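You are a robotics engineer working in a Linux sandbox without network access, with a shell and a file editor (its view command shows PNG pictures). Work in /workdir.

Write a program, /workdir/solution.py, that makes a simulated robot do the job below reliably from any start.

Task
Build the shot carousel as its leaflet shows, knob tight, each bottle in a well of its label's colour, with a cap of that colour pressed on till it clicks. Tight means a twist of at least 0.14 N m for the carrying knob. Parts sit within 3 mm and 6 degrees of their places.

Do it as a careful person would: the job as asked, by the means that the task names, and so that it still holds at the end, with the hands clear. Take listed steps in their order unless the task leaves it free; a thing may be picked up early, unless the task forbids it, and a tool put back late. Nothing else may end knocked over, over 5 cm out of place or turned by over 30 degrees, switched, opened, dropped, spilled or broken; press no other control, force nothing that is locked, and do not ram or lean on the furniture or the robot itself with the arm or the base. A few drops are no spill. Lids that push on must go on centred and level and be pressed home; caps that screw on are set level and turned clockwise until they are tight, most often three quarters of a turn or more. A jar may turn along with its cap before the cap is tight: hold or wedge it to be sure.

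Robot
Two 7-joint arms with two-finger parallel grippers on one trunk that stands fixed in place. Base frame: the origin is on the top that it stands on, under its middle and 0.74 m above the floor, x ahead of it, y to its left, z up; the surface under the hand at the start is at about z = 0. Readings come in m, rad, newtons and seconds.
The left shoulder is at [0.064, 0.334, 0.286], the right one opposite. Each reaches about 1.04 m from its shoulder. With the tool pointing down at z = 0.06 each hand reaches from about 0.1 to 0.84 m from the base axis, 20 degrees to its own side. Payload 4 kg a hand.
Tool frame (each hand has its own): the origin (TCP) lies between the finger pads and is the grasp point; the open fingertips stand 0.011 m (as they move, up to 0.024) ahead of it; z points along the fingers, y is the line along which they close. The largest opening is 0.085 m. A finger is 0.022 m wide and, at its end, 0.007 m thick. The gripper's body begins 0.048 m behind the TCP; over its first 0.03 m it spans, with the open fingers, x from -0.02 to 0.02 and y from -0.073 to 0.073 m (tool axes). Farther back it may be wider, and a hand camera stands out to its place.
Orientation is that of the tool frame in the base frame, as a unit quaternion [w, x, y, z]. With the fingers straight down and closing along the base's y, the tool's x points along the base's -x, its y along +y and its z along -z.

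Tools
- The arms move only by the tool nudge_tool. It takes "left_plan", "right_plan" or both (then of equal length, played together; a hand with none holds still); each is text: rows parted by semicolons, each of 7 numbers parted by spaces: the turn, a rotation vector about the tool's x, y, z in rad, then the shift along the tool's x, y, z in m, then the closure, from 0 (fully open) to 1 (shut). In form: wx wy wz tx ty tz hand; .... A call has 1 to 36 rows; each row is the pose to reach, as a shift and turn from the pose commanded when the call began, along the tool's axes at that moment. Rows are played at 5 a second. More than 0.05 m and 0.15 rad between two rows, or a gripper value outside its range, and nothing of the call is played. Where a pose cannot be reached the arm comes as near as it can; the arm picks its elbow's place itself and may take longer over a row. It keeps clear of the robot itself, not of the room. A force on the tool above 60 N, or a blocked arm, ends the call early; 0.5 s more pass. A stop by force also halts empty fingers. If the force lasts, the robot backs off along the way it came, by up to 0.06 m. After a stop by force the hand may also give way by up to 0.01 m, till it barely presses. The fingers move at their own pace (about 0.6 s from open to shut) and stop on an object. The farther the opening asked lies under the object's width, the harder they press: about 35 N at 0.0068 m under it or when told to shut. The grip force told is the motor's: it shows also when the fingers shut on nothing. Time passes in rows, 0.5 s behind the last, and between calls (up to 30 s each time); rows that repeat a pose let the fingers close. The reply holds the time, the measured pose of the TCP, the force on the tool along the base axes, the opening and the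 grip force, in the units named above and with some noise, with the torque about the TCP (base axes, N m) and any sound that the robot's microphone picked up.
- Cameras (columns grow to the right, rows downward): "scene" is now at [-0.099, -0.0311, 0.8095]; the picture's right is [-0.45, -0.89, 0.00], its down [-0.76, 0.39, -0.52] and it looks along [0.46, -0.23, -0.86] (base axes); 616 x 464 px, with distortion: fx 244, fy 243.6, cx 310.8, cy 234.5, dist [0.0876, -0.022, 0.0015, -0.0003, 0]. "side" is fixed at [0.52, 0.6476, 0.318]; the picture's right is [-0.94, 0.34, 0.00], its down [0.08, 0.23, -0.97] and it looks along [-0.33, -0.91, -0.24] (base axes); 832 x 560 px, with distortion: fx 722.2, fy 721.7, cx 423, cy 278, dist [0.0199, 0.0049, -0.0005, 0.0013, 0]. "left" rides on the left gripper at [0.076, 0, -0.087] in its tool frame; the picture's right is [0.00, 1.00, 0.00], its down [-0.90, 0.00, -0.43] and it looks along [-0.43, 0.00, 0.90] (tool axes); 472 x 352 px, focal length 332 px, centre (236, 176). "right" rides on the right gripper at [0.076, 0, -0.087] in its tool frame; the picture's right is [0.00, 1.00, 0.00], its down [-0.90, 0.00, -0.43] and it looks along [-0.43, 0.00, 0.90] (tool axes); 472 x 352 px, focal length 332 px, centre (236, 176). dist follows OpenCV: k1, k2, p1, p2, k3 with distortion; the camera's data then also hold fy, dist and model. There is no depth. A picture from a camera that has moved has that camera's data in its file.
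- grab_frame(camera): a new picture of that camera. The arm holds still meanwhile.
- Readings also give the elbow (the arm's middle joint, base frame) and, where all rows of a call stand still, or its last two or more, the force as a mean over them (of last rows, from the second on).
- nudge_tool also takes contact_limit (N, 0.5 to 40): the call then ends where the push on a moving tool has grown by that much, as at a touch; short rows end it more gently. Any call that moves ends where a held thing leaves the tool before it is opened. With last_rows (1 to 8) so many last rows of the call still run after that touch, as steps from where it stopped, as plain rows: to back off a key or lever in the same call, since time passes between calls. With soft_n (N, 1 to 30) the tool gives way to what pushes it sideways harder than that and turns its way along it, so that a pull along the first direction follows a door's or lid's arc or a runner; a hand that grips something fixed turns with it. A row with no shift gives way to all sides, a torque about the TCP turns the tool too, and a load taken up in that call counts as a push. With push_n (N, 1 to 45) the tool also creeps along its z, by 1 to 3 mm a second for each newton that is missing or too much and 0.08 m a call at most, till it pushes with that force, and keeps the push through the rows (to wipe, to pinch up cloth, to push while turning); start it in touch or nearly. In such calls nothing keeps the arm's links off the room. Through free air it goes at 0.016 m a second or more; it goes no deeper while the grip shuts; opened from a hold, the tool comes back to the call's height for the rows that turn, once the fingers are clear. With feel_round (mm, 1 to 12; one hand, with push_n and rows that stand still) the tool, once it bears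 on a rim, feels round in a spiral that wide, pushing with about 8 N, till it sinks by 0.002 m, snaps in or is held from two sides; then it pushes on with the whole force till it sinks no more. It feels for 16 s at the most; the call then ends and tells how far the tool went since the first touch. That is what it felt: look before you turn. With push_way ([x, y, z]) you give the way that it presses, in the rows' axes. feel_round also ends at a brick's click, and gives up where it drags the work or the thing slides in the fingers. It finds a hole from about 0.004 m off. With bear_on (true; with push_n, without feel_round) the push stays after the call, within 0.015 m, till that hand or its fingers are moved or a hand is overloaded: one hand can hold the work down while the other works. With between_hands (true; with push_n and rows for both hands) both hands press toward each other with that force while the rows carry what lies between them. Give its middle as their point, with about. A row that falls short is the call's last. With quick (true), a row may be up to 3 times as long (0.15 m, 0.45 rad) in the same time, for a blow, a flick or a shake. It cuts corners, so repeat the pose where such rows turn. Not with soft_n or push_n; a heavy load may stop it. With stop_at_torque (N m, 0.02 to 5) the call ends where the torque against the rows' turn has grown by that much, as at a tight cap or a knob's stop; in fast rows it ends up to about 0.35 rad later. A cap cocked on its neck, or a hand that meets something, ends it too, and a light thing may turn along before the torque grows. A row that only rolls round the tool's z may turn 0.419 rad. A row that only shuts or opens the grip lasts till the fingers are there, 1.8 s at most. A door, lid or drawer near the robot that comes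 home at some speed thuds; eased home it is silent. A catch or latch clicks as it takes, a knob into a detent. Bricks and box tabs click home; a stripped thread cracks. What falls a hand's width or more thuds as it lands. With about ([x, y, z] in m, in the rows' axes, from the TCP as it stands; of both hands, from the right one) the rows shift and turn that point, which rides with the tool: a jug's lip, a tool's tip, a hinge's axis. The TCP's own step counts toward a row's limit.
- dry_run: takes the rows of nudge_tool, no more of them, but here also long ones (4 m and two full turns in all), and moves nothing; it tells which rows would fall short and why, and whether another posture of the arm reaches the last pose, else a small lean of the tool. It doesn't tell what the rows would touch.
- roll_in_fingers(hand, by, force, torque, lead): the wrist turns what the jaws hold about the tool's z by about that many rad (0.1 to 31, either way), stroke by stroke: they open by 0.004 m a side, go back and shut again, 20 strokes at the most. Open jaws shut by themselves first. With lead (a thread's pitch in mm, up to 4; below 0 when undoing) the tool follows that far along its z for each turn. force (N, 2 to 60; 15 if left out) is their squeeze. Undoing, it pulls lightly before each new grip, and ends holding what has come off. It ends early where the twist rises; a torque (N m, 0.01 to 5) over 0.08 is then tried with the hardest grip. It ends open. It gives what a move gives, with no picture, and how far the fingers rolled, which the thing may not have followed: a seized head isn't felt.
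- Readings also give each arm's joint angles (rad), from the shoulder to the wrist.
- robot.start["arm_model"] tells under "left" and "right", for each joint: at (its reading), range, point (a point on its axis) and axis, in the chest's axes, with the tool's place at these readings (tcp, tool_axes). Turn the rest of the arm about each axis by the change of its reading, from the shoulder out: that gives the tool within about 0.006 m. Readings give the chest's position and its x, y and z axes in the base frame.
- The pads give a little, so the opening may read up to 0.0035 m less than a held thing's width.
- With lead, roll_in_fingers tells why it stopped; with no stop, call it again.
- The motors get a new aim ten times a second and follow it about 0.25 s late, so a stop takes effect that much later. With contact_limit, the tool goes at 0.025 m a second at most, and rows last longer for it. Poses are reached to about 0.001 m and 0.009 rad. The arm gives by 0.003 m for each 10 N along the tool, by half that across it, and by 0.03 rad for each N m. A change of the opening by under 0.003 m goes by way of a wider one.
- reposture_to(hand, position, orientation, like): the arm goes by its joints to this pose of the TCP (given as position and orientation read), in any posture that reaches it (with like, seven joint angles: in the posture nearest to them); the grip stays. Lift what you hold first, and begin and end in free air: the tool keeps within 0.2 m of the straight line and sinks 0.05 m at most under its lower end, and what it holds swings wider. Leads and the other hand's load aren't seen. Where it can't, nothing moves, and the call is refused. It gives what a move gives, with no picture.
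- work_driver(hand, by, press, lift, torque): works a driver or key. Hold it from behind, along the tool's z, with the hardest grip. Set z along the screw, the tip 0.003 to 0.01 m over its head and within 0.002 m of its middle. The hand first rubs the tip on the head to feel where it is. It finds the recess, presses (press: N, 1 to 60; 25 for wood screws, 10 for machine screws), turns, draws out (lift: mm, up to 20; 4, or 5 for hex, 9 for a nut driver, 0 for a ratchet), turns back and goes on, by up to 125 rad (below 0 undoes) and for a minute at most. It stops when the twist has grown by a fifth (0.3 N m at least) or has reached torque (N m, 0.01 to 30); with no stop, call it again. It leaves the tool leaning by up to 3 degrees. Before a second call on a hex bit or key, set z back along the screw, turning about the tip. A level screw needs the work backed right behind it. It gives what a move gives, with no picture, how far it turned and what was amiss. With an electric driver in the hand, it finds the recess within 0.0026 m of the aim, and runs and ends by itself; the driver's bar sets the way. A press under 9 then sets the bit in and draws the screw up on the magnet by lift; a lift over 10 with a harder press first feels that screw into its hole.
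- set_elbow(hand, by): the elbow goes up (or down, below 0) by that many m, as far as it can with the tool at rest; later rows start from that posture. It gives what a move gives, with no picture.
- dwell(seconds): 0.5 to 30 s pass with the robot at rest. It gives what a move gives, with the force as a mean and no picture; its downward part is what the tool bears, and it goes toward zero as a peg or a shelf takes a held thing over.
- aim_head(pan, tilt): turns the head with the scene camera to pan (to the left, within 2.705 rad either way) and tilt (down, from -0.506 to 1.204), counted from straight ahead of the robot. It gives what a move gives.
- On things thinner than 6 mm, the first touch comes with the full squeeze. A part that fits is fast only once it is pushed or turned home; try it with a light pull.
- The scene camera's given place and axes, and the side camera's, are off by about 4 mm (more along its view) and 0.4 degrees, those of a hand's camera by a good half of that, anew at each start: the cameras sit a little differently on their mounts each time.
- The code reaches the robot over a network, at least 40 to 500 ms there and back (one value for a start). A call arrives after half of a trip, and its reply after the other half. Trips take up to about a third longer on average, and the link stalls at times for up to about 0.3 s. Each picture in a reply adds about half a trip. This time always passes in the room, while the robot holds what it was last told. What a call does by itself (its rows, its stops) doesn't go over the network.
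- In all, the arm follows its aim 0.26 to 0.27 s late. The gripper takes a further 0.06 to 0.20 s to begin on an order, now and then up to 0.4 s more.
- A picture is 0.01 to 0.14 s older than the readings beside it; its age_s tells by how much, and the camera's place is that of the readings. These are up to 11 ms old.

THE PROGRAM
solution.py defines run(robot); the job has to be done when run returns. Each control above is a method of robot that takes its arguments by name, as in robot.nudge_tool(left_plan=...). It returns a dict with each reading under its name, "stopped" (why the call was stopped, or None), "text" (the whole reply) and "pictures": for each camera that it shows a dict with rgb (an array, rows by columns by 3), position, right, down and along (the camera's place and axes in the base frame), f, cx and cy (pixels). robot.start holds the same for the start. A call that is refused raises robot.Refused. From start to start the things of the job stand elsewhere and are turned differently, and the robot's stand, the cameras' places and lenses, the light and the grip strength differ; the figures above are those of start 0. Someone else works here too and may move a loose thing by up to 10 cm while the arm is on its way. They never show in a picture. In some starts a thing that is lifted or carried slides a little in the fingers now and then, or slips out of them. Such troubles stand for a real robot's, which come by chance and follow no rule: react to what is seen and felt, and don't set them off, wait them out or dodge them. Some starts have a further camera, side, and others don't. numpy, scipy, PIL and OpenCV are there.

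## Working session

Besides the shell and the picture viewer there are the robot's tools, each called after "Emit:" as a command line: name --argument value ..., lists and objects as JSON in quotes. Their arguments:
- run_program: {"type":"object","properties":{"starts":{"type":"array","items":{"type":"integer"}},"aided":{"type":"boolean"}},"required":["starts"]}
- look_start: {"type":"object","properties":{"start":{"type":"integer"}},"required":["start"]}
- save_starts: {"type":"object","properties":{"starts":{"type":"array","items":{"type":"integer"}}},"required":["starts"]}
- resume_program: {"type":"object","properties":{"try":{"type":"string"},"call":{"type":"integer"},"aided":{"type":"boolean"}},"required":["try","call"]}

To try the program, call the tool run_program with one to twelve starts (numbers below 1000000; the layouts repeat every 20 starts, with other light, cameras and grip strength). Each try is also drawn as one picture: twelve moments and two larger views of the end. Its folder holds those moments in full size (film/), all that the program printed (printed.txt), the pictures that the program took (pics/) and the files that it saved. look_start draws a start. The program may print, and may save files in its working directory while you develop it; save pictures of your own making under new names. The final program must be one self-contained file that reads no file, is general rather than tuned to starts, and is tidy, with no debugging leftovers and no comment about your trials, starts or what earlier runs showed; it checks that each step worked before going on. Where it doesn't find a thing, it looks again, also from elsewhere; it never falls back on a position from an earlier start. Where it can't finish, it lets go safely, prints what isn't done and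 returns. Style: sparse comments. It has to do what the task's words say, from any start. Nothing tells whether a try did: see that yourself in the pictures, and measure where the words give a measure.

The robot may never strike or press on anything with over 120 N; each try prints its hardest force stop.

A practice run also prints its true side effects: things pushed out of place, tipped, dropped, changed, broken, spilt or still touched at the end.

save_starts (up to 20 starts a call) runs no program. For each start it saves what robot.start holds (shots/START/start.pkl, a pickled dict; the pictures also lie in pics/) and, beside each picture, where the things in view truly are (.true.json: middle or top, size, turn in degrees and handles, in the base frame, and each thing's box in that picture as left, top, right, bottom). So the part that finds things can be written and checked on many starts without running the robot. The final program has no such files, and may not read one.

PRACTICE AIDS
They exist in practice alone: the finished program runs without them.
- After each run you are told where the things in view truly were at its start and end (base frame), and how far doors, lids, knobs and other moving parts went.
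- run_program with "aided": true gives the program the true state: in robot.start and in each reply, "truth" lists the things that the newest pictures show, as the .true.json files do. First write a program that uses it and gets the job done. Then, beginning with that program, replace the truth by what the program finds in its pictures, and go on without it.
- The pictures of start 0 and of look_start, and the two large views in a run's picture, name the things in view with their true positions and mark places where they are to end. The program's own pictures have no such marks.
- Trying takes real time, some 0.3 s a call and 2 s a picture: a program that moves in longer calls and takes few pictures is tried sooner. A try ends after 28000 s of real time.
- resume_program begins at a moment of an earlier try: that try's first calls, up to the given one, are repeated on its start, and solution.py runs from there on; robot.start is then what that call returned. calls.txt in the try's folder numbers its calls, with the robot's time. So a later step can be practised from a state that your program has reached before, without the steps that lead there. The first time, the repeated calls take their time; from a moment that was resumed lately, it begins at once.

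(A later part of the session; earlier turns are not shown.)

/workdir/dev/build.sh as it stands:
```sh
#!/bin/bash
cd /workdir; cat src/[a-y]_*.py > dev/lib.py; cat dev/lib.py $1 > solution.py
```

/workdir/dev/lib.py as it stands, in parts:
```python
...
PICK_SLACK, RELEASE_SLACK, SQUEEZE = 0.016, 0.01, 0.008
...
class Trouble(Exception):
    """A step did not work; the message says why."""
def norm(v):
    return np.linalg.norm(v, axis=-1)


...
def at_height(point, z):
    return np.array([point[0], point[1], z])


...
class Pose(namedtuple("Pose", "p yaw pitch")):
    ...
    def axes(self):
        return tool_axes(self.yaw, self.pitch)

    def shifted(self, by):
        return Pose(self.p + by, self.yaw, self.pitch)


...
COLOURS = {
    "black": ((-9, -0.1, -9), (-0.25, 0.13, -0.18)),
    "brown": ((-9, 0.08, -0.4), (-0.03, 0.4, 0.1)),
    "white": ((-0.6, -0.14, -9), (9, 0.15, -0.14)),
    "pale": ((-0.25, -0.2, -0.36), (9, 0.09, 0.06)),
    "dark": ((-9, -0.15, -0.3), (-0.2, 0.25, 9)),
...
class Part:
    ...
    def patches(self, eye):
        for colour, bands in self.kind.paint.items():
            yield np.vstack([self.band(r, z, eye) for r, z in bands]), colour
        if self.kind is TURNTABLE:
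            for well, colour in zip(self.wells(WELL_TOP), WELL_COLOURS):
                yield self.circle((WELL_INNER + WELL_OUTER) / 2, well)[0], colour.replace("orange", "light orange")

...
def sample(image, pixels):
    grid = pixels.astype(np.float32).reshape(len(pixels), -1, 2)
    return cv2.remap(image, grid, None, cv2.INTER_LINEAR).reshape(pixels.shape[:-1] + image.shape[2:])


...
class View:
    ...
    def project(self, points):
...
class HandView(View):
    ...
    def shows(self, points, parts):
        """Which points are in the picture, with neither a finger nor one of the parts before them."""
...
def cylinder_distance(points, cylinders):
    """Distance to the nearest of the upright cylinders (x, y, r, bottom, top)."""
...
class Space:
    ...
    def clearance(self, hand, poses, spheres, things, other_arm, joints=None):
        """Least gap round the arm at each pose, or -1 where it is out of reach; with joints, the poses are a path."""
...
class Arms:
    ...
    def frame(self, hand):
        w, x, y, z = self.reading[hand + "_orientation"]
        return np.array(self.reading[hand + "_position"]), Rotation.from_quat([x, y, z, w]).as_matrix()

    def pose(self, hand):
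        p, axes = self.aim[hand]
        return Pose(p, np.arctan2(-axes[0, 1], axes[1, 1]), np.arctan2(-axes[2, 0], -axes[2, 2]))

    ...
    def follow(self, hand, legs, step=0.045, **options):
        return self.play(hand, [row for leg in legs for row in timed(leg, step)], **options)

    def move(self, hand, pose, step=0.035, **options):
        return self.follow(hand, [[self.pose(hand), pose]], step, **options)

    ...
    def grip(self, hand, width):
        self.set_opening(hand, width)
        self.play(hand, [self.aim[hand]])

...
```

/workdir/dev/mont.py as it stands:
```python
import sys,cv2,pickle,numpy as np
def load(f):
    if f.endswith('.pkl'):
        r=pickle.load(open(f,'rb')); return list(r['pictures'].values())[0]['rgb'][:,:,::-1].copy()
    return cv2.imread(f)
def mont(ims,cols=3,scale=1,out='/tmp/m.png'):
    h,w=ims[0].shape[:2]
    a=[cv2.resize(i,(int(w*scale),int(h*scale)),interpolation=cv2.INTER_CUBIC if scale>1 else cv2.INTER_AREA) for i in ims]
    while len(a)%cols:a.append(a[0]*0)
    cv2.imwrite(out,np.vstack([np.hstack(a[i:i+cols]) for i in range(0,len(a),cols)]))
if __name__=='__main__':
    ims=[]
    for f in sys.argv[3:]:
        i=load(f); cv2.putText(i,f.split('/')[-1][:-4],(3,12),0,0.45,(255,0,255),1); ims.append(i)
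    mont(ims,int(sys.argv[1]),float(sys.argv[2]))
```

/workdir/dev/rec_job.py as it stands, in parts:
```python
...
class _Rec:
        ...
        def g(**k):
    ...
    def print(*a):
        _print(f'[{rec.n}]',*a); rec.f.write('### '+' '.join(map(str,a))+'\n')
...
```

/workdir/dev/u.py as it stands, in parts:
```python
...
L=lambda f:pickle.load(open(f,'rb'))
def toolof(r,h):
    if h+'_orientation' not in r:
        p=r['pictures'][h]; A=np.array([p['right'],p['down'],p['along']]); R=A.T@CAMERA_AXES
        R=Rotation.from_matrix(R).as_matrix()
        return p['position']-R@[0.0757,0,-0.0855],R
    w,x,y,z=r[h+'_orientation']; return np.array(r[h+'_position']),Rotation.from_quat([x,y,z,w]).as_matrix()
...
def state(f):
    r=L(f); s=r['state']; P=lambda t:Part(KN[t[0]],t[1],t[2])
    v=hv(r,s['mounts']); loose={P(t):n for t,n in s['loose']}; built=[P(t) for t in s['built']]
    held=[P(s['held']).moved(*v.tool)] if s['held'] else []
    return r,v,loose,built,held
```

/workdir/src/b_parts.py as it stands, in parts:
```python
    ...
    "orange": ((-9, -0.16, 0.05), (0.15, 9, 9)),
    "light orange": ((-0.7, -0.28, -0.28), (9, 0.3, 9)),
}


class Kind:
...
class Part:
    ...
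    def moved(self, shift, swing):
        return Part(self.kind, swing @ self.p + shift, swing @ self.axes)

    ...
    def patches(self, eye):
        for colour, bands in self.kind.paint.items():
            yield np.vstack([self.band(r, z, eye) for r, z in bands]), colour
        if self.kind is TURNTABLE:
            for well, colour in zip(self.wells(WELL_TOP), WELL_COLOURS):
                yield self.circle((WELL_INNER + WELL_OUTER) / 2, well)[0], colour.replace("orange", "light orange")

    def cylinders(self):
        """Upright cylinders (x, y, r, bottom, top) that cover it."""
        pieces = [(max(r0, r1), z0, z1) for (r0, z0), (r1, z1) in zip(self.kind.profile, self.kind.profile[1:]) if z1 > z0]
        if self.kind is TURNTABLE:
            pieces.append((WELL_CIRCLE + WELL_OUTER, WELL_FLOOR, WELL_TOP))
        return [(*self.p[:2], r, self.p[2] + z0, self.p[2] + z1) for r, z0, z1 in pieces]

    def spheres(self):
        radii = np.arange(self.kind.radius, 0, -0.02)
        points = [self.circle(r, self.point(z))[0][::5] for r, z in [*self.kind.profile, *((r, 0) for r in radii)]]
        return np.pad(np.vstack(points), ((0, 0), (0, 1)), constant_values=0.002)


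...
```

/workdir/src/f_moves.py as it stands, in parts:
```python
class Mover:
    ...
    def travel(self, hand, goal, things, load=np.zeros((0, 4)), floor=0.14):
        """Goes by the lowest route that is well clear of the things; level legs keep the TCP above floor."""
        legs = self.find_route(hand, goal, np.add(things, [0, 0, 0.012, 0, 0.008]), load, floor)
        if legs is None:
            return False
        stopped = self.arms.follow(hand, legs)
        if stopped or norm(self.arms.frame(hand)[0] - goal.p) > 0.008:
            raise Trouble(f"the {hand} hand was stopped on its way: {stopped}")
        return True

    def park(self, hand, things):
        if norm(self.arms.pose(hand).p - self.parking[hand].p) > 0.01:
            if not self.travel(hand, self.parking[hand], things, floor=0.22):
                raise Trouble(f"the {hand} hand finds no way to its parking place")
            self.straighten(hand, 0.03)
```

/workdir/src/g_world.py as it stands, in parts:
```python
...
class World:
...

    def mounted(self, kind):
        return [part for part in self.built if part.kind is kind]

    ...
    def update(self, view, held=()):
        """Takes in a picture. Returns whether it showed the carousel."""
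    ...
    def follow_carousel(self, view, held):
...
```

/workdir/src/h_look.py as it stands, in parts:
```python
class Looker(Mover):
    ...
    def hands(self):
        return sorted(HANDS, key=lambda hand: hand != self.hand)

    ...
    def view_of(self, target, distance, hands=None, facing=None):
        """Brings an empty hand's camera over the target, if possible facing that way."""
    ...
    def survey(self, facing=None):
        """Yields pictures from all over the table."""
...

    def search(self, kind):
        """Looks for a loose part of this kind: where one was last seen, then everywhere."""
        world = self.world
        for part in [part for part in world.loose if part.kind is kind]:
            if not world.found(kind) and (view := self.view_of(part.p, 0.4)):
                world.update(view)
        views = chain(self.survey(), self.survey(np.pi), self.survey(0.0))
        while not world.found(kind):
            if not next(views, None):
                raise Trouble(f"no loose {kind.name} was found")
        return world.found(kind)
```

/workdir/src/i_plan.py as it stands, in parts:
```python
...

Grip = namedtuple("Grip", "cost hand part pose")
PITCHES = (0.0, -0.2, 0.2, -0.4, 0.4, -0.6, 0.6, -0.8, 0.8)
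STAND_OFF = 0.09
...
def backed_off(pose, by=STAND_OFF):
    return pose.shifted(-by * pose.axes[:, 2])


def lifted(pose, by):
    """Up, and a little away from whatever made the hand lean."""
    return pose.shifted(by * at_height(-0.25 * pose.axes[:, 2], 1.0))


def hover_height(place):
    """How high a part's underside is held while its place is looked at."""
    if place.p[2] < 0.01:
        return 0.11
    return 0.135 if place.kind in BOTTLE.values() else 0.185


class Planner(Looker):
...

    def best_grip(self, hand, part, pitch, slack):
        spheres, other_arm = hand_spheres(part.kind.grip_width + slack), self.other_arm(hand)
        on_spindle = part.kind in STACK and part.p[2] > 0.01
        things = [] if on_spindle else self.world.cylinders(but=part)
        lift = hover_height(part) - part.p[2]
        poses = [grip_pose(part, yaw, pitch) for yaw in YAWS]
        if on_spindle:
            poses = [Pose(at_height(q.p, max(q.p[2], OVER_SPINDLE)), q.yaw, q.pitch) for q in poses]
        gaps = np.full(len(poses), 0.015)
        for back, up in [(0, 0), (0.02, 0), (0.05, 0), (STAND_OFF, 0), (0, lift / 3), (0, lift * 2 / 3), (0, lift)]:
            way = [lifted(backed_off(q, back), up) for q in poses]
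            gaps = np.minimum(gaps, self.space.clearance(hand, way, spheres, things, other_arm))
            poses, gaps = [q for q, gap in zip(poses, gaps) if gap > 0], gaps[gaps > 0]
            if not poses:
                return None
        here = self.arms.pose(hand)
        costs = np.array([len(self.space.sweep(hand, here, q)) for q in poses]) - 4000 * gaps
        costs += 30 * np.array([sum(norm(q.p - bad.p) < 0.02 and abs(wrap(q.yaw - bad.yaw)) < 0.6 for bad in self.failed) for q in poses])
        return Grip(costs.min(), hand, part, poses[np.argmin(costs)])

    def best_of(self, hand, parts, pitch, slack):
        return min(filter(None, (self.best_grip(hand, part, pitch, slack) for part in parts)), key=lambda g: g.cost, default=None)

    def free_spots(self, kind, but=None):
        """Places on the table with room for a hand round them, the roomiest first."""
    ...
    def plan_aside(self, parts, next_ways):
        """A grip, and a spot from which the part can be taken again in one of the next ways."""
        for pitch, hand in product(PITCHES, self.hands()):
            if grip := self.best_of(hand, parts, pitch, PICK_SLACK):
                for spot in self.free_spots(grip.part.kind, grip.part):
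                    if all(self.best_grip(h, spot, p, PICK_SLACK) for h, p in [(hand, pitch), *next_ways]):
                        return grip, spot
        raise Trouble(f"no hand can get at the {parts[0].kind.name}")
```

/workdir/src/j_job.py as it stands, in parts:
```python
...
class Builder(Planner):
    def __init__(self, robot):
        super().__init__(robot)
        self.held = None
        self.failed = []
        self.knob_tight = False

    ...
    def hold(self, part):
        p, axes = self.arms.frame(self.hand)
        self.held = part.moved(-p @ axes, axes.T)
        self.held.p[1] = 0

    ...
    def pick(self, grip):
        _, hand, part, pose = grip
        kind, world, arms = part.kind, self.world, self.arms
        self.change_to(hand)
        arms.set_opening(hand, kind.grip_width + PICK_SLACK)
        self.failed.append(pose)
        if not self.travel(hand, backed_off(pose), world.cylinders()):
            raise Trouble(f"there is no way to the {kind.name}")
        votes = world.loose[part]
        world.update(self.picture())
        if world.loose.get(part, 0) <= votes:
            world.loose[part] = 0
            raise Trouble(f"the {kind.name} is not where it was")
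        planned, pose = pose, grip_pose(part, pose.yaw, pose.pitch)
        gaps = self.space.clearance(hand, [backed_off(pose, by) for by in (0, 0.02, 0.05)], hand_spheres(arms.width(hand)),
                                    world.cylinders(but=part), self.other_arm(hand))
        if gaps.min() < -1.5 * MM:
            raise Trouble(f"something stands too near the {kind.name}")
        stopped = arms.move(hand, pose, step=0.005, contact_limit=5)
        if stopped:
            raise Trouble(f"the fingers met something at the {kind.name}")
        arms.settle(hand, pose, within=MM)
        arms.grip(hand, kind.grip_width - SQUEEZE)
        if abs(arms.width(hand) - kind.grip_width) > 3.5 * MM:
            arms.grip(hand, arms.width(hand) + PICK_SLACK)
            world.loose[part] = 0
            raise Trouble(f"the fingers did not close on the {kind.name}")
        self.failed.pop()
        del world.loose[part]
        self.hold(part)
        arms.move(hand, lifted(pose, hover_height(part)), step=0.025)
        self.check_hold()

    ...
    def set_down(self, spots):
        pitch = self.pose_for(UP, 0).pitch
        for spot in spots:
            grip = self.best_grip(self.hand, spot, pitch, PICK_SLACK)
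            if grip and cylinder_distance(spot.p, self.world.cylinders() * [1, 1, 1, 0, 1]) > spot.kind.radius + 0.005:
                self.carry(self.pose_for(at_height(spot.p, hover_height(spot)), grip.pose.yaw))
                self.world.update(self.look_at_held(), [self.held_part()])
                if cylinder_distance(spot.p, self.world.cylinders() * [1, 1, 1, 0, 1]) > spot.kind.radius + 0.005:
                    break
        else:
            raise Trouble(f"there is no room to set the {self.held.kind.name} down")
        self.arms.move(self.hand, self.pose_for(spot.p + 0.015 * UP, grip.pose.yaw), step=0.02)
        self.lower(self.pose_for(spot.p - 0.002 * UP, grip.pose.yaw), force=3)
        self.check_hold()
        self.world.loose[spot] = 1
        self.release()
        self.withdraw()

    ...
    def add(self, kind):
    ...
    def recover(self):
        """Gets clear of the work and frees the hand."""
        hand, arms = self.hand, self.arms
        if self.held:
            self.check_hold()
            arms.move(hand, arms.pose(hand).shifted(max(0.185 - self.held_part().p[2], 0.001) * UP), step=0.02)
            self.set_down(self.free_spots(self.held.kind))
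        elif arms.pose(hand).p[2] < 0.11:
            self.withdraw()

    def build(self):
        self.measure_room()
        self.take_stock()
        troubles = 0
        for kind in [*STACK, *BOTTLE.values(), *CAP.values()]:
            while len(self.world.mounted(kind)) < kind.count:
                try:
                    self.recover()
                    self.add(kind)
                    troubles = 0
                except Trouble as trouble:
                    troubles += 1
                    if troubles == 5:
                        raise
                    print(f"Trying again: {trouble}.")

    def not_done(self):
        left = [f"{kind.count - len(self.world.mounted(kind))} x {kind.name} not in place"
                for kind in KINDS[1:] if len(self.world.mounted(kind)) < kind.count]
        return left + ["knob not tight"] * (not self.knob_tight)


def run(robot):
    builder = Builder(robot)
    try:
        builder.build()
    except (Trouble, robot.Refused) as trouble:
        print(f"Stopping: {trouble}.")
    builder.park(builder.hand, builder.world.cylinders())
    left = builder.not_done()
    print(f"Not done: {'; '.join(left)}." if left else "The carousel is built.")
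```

View /tmp/m.png

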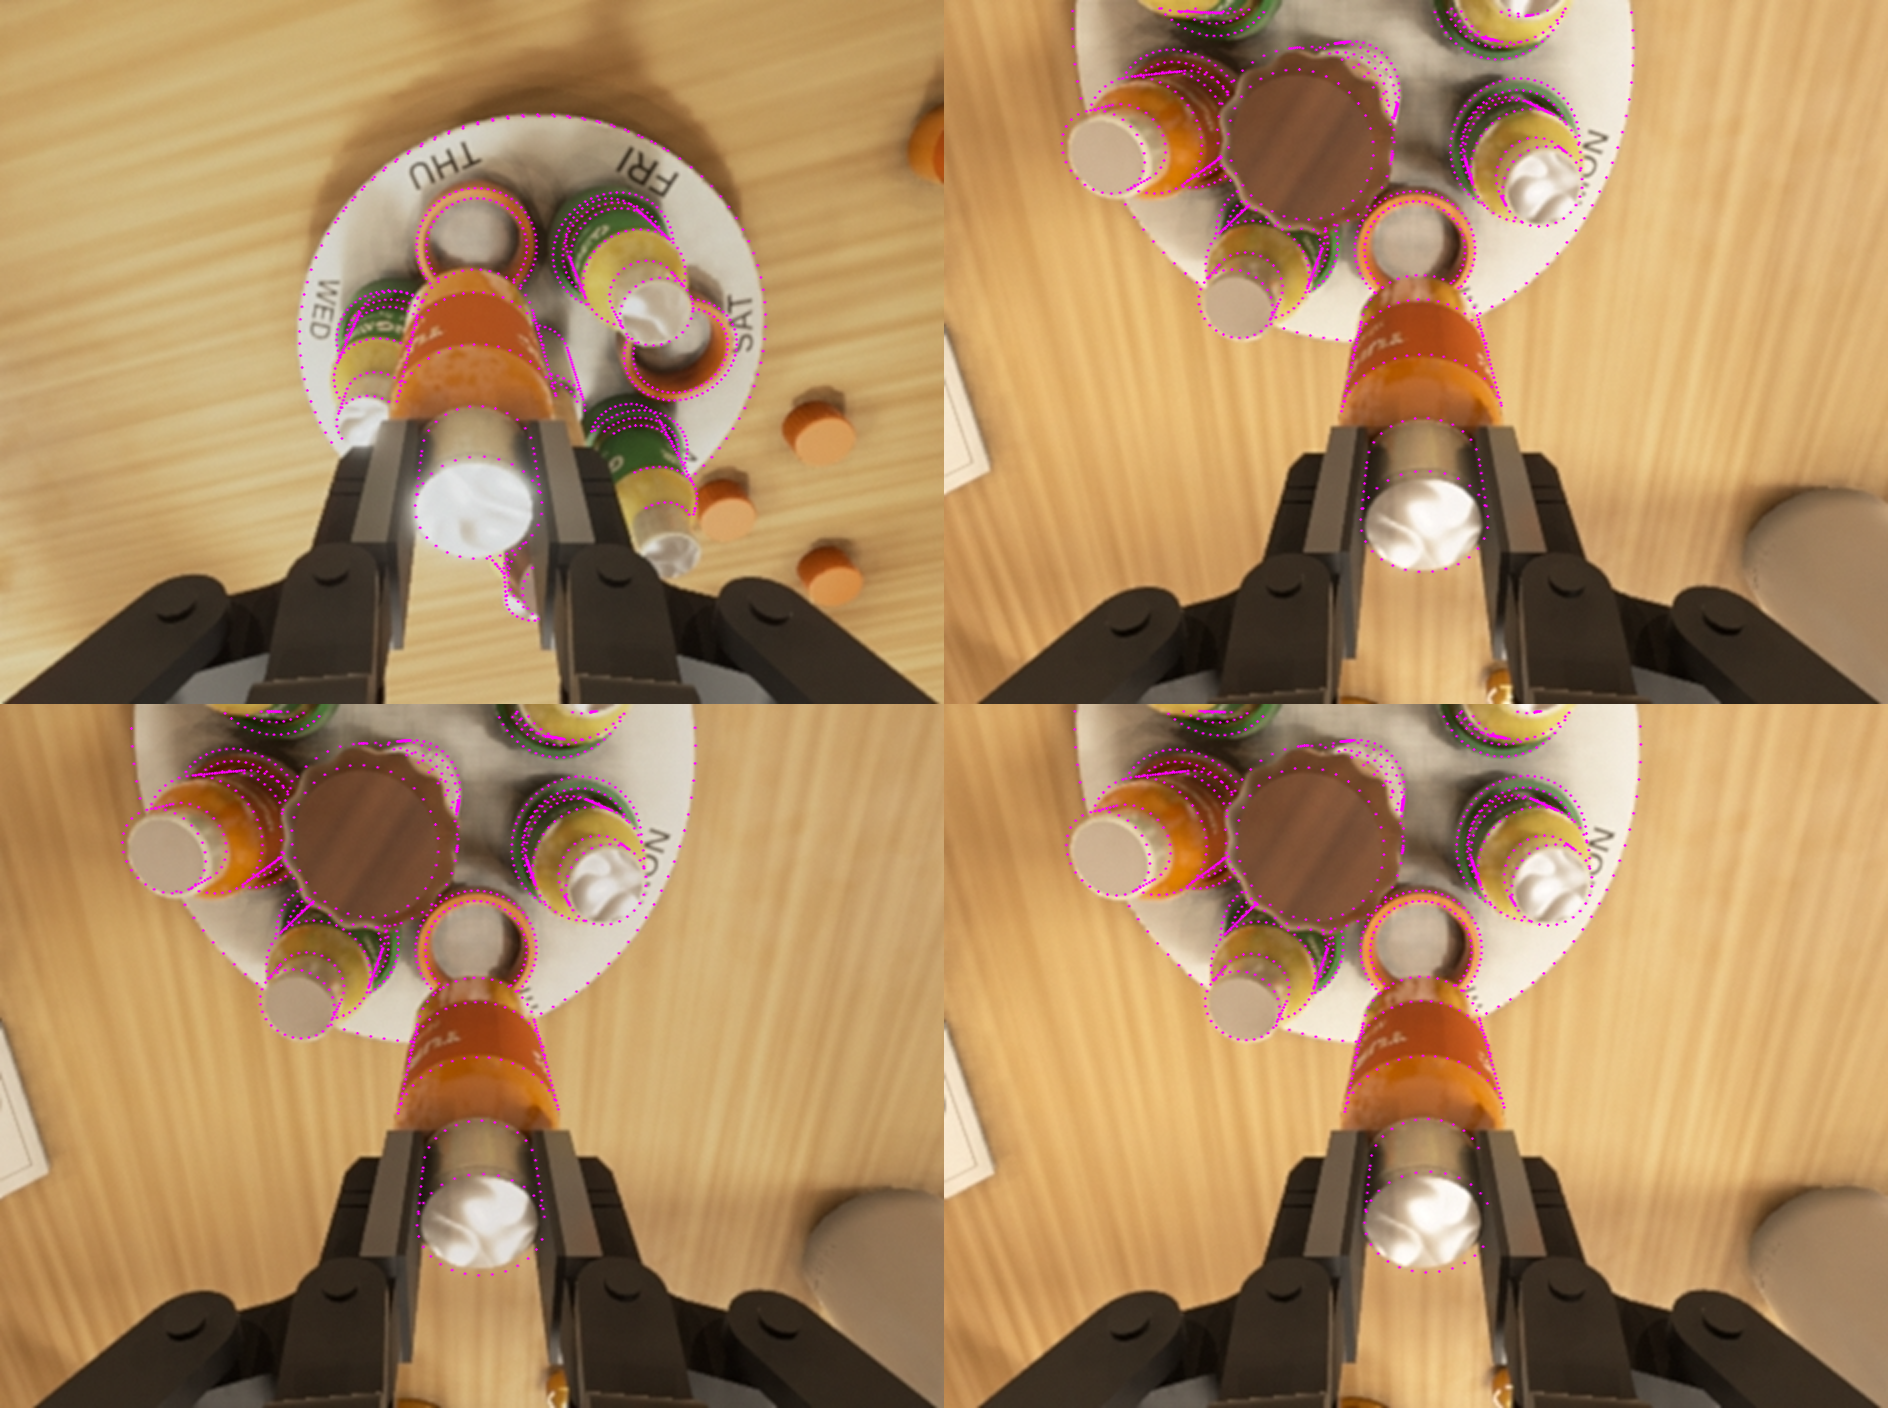

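```bash
cd /workdir && tail -12 runs/014_start1/log.txt | cut -c1-200; cat > /tmp/a.py <<'EOF'
from u import *
D={}
for f in sorted(glob.glob('runs/014_start*/g*.pkl')):
    if 'scene' in L(f)['pictures']: continue
    r,v,loose,built,held=state(f)
    A=[*built,*loose,*held]
    for T in A:
      if T in held or not built: continue
      for pts,c in T.patches(v.eye):
        if len(pts)==0: continue
        pts=pts[v.shows(pts,A)]
        if len(pts)>8: D.setdefault((T.kind.name,T in built,c),[]).append(np.median(sample(v.tint,v.project(pts)),axis=0))
for k in sorted(D):
    a=np.array(D[k]); lo,hi=COLOURS[k[2]]; print(k,len(a),np.percentile(a,1,axis=0).round(2),np.percentile(a,99,axis=0).round(2),'bad',(~((a>lo)&(a<hi)).all(1)).sum())
EOF
dev/py /tmp/a.py
```

```text
123 fetch/pick/grip t216 r [242.5, 337.9, 55.6] F[0.4, -0.8, 1.7] Tz-0.05 w32.9  
124 fetch/pick/move t218 r [241.0, 339.2, 166.2] F[0.0, 0.0, -3.8] Tz0.01 w32.9  
### Trying again: there is no way to carry the turntable.
125 recover/move t221 r [240.6, 336.4, 236.0] F[0.6, -0.5, -3.9] Tz0.02 w32.9  
### Trying again: there is no room to set the turntable down.
126 recover/move t223 r [240.4, 336.6, 240.5] F[-0.3, 0.4, -3.2] Tz0.03 w32.9  
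### Trying again: there is no room to set the turntable down.
127 recover/move t223 r [240.3, 336.6, 240.4] F[-0.2, 0.0, -3.0] Tz-0.01 w32.9  
### Trying again: there is no room to set the turntable down.
128 recover/move t224 r [240.3, 336.4, 241.3] F[0.2, 0.2, -3.5] Tz-0.02 w32.9  
### Stopping: there is no room to set the turntable down.
130 run/run/park/travel t232 r [374.2, -301.8, 431.3] F[-0.1, -0.5, -3.8] Tz-0.01 w32.9  
('bearing ring', False, 'black') 2 [-0.62  0.   -0.33] [-0.52  0.03 -0.32] bad 0
('bearing ring', True, 'black') 2 [-0.96  0.01 -0.33] [ 0.11  0.08 -0.3 ] bad 1
('foot', True, 'brown') 10 [-0.63  0.01 -0.28] [-0.14  0.24 -0.01] bad 2
('ginger bottle', False, 'green') 15 [-0.84 -0.78  0.36] [-0.36 -0.55  0.45] bad 0
('ginger bottle', False, 'white') 15 [-0.16 -0.01 -0.34] [ 0.25  0.08 -0.23] bad 0
('ginger bottle', False, 'yellow') 20 [-0.16 -0.24  0.09] [ 0.29 -0.12  0.31] bad 0
('ginger bottle', True, 'green') 21 [-1.29 -0.8   0.26] [-0.44 -0.32  0.45] bad 0
('ginger bottle', True, 'white') 24 [-0.09 -0.02 -0.41] [ 0.41  0.05 -0.2 ] bad 0
('ginger bottle', True, 'yellow') 39 [-0.31 -0.2   0.05] [ 0.14 -0.08  0.35] bad 0
('green cap', False, 'green') 27 [-0.41 -0.85  0.07] [ 0.02 -0.57  0.31] bad 0
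('knob', False, 'brown') 4 [-0.77  0.19 -0.08] [-0.59  0.23 -0.03] bad 0
('knob', True, 'brown') 13 [-0.87  0.07 -0.25] [-0.05  0.22 -0.02] bad 1
('orange cap', False, 'light orange') 27 [-0.09  0.03 -0.19] [0.23 0.11 0.3 ] bad 0
('orange cap', False, 'orange') 23 [-1.03  0.06  0.6 ] [-0.54  0.22  0.9 ] bad 0
('sleeve', False, 'dark') 2 [-0.64  0.08 -0.03] [-0.6   0.09  0.02] bad 0
('sleeve', False, 'pale') 3 [ 0.19 -0.06 -0.16] [ 0.32 -0.03 -0.14] bad 0
('sleeve', True, 'pale') 3 [-0.56 -0.01 -0.11] [ 0.11  0.2  -0.08] bad 1
('turmeric bottle', False, 'light orange') 21 [-0.26 -0.16  0.25] [ 0.01 -0.03  0.79] bad 0
('turmeric bottle', False, 'orange') 16 [-0.65 -0.06  0.57] [-0.4   0.2   1.16] bad 0
('turmeric bottle', False, 'white') 14 [-0.13 -0.   -0.33] [ 0.2   0.04 -0.26] bad 0
('turmeric bottle', True, 'light orange') 9 [-0.51 -0.17  0.34] [-0.25  0.09  1.06] bad 0
('turmeric bottle', True, 'orange') 10 [-1.05  0.23  0.33] [-0.7   0.28  0.54] bad 0
('turmeric bottle', True, 'white') 8 [ 0.01 -0.   -0.3 ] [ 0.17  0.04 -0.23] bad 0
('turntable', False, 'green') 28 [-0.5  -0.73 -0.14] [ 0.06 -0.21  0.24] bad 0
('turntable', False, 'light orange') 18 [-0.39  0.05 -0.21] [0.1  0.17 0.2 ] bad 0
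('turntable', False, 'white') 10 [ 0.19 -0.03 -0.37] [ 0.34  0.02 -0.32] bad 0
('turntable', True, 'green') 100 [-1.13 -0.71 -0.11] [ 0.05 -0.23  0.47] bad 0
('turntable', True, 'light orange') 63 [-1.05  0.06 -0.19] [0.12 0.24 0.46] bad 5
('turntable', True, 'white') 38 [ 0.19 -0.04 -0.38] [ 0.41  0.02 -0.3 ] bad 0
```

```bash
cd /workdir && python3 - <<'EOF'
import re
def sub(f,a,b):
    s=open(f).read(); assert s.count(a)==1,(f,a,s.count(a)); open(f,'w').write(s.replace(a,b))
sub('src/b_parts.py','''    "light orange": ((-0.7, -0.28, -0.28), (9, 0.3, 9)),
''','''    "light orange": ((-0.7, -0.28, -0.28), (9, 0.3, 9)),
    "green well": ((-9, -9, -0.3), (9, -0.14, 9)),
    "orange well": ((-9, -0.14, -0.3), (9, 9, 9)),
''')
sub('src/b_parts.py','colour.replace("orange", "light orange")','colour + " well"')
sub('src/f_moves.py','''        stopped = self.arms.follow(hand, legs)
        if stopped or norm(self.arms.frame(hand)[0] - goal.p) > 0.008:
''','''        stopped = self.arms.follow(hand, legs)
        if not stopped and 0.004 < norm(self.arms.frame(hand)[0] - goal.p) < 0.03:
            stopped = self.arms.move(hand, goal)
        if stopped or norm(self.arms.frame(hand)[0] - goal.p) > 0.008:
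''')
sub('src/i_plan.py','"cost hand part pose"','"cost hand part pose lift"')
sub('src/i_plan.py','''def lifted(pose, by):
    """Up, and a little away from whatever made the hand lean."""
    return pose.shifted(by * at_height(-0.25 * pose.axes[:, 2], 1.0))
''','''def rising(pose, drift):
    """Straight up or, with drift, also away from whatever made the hand lean."""
    return at_height(-drift * pose.axes[:, 2], 1.0)


def in_tool_frame(part, p, axes):
    return part.moved(-p @ axes, axes.T)
''')
sub('src/i_plan.py','def best_grip(self, hand, part, pitch, slack):','def best_grip(self, hand, part, pitch, slack, drift=0.0):')
sub('src/i_plan.py','''        lift = hover_height(part) - part.p[2]
''','''        lift = hover_height(part) - part.p[2]
        top = max(lift, 0.195 - part.p[2])
''')
sub('src/i_plan.py','''        for back, up in [(0, 0), (0.02, 0), (0.05, 0), (STAND_OFF, 0), (0, lift / 3), (0, lift * 2 / 3), (0, lift)]:
            way = [lifted(backed_off(q, back), up) for q in poses]
            gaps = np.minimum(gaps, self.space.clearance(hand, way, spheres, things, other_arm))
''','''        laden = np.vstack([spheres, in_tool_frame(part, poses[0].p, poses[0].axes).spheres()])
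        for back, up in [(back, 0) for back in (0, 0.02, 0.05, STAND_OFF)] + [(0, up) for up in (0.015, 0.04, 0.075, lift, top)]:
            way = [backed_off(q, back).shifted(up * rising(q, drift)) for q in poses]
            gaps = np.minimum(gaps, self.space.clearance(hand, way, laden if drift * up else spheres, things, other_arm))
''')
sub('src/i_plan.py','''        return Grip(costs.min(), hand, part, poses[np.argmin(costs)])

    def best_of(self, hand, parts, pitch, slack):
        return min(filter(None, (self.best_grip(hand, part, pitch, slack) for part in parts)), key=lambda g: g.cost, default=None)
''','''        best = poses[np.argmin(costs)]
        return Grip(costs.min(), hand, part, best, lift * rising(best, drift))

    def best_of(self, hand, parts, pitch, slack, drift=0.0):
        grips = filter(None, (self.best_grip(hand, part, pitch, slack, drift) for part in parts))
        return min(grips, key=lambda grip: grip.cost, default=None)
''')
sub('src/i_plan.py','''        for pitch, hand in product(PITCHES, self.hands()):
            if grip := self.best_of(hand, parts, pitch, PICK_SLACK):
''','''        for drift, pitch, hand in product((0.0, 0.6, 1.3), PITCHES, self.hands()):
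            if grip := self.best_of(hand, parts, pitch, PICK_SLACK, drift):
''')
sub('src/j_job.py','_, hand, part, pose = grip','_, hand, part, pose, lift = grip')
sub('src/j_job.py','planned, pose = pose, grip_pose','pose = grip_pose')
sub('src/j_job.py','lifted(pose, hover_height(part))','pose.shifted(lift)')
sub('src/j_job.py','''        self.hold(part)
        arms.move''','''        self.hold(part)
        self.origin = part
        arms.move''')
sub('src/j_job.py','''        self.held = None
        self.failed = []''','''        self.held = self.origin = None
        self.failed = []''')
s=open('src/j_job.py').read()
s=s.replace("cylinder_distance(spot.p, self.world.cylinders() * [1, 1, 1, 0, 1]) > spot.kind.radius + 0.005","self.world.has_room(spot)")
s=s.replace("self.set_down(self.free_spots(self.held.kind))","self.set_down([*self.free_spots(self.held.kind), self.origin])")
s=s.replace('''                    self.recover()
                    self.add(kind)''','''                    if troubles:
                        self.recover()
                        self.find_carousel()
                    self.add(kind)''')
s=s.replace('''    builder.park(builder.hand, builder.world.cylinders())
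''','''    builder.finish()
''')
s=s.replace('''    def not_done(self):''','''    def finish(self):
        for step in (self.recover, self.recover, lambda: self.park(self.hand, self.world.cylinders())):
            try:
                step()
            except (Trouble, self.robot.Refused) as trouble:
                print(f"While getting clear: {trouble}.")

    def not_done(self):''')
open('src/j_job.py','w').write(s)
sub('src/g_world.py','''    def mounted(self, kind):''','''    def has_room(self, part):
        return cylinder_distance(part.p, self.cylinders() * [1, 1, 1, 0, 1]) > part.kind.radius

    def mounted(self, kind):''')
sub('src/h_look.py','''    def search(self, kind):''','''    def find_carousel(self):
        view = self.view_of(at_height(self.world.built[0].p, 0.05), 0.38)
        if not (view and self.world.update(view)) and not any(self.world.follow_carousel(view, ()) for view in self.survey()):
            raise Trouble("the carousel was not found")

    def search(self, kind):''')
EOF
dev/py dev/t_plan.py 2>&1 | cut -c1-260
```

```text
0: BE l TU l SL l KN l GI r r r-0.2 [aside r0.6 [ 0.15 -0.31]->[0.34 0.06]] l TU r r-0.2 [aside r0.6 [ 0.09 -0.45]->[0.34 0.06]] l GR l r l-0.2 [aside r0.6 [ 0.19 -0.38]->[0.34 0.06]] l OR r r-0.2 r0.4 7s
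1: BE r TU [aside r0.0 [ 0.33 -0.01]->[ 0.56 -0.32]] r-0.2 SL r KN l GI l l r r TU r r r GR r r l l OR l l r-0.2 6s
2: BE l TU l SL l KN GI l r r r TU r r l0.2 GR l r r OR r r 6s
3: BE r TU [aside r0.0 [ 0.36 -0.06]->[ 0.58 -0.29]] [aside r0.0 [0.47 0.11]->[0.1  0.15]] l SL r KN r GI r r l l-0.2 TU l r r GR r l l [aside l-0.4 [0.09 0.01]->[ 0.22 -0.21]] l OR l r l0.2 8s
4: BE l TU l SL l KN GI l l r r TU r r r-0.2 GR r r l OR l r 6s
5: BE r TU r-0.2 SL r KN r GI r r r r TU r r r GR r r r-0.2 r0.2 OR r l l-0.2 5s
6: BE r TU [aside r0.0 [ 0.28 -0.07]->[ 0.52 -0.38]] r SL r KN GI r r l l-0.4 TU l r r GR r r r-0.4 OR l [aside l0.6 [ 0.17 -0.33]->[ 0.16 -0.16]] l 10s
7: BE r TU r SL r KN GI r r r-0.2 r0.4 TU r r r GR l l-0.2 r-0.2 OR l l0.2 7s
8: BE l TU [aside r0.0 [0.22 0.09]->[ 0.62 -0.36]] r SL r KN r GI r r r r-0.2 TU r r r-0.2 GR r l l r-0.2 OR r r r 5s
9: BE l TU [aside l0.0 [ 0.31 -0.01]->[ 0.16 -0.02]] l SL l KN GI l l r r TU r r l GR l l-0.2 l0.2 OR l l 6s
10: BE r TU [aside r0.0 [ 0.36 -0.09]->[ 0.6  -0.34]] r SL r KN GI r r r r TU r r l GR l l r OR r r 5s
11: BE r TU l SL r KN GI r r r r-0.2 TU r r l-0.2 GR l l r OR l [aside r0.6 [ 0.15 -0.33]->[ 0.18 -0.16]] l 8s
12: BE r TU [aside r0.0 [ 0.3  -0.06]->[ 0.56 -0.33]] [aside r0.0 [ 0.37 -0.06]->[ 0.44 -0.37]] r SL l KN r GI r r l l0.2 TU l r r-0.2 GR r r r r-0.2 OR r l r-0.2 5s
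13: BE r TU [aside r0.0 [0.21 0.04]->[ 0.6  -0.38]] r SL r KN GI r r r r TU r r r GR l l-0.2 r-0.2 OR r l-0.2 6s
14: BE l TU [aside l0.0 [ 0.29 -0.02]->[0.4 0.4]] r-0.2 SL r KN r GI r r l0.2 [aside r0.6 [ 0.15 -0.31]->[ 0.48 -0.16]] r TU r r l GR l l r l0.2 OR l l-0.2 l-0.4 7s
15: BE r TU [aside r0.0 [ 0.38 -0.46]->[ 0.4  -0.77]] r SL r KN r GI r r r r0.4 TU r r r0.4 GR r r r-0.2 r0.2 OR r r r0.2 4s
16: BE r TU [aside r0.0 [0.42 0.1 ]->[ 0.54 -0.28]] r-0.2 SL r KN [aside l-0.2 [ 0.08 -0.07]->[ 0.5  -0.18]] r GI r r r l0.4 TU l r r GR r l r-0.4 l0.4 OR l l l 6s
17: BE r TU r SL l KN GI l r r r TU r l r-0.2 GR r l [aside r0.8 [ 0.1  -0.42]->[0.4 0.2]] r OR r [aside r0.6 [ 0.17 -0.35]->[ 0.36 -0.4 ]] r 11s
18: BE r TU r SL r KN r GI r r l r0.4 TU r l r0.4 GR l l-0.2 l-0.2 r-0.2 OR r r r 5s
19: BE l TU [aside r0.0 [0.17 0.16]->[ 0.54 -0.31]] [aside r0.0 [ 0.25 -0.  ]->[ 0.4  -0.33]] r-0.2 SL r KN GI r r r r-0.2 TU r r [aside r0.6 [ 0.15 -0.31]->[ 0.54 -0.31]] r GR r r l OR l r 7s
```

```bash
cd /workdir && dev/build.sh dev/rec_job.py && python3 -c "import ast;ast.parse(open('solution.py').read())"
```

```text
(no output)
```

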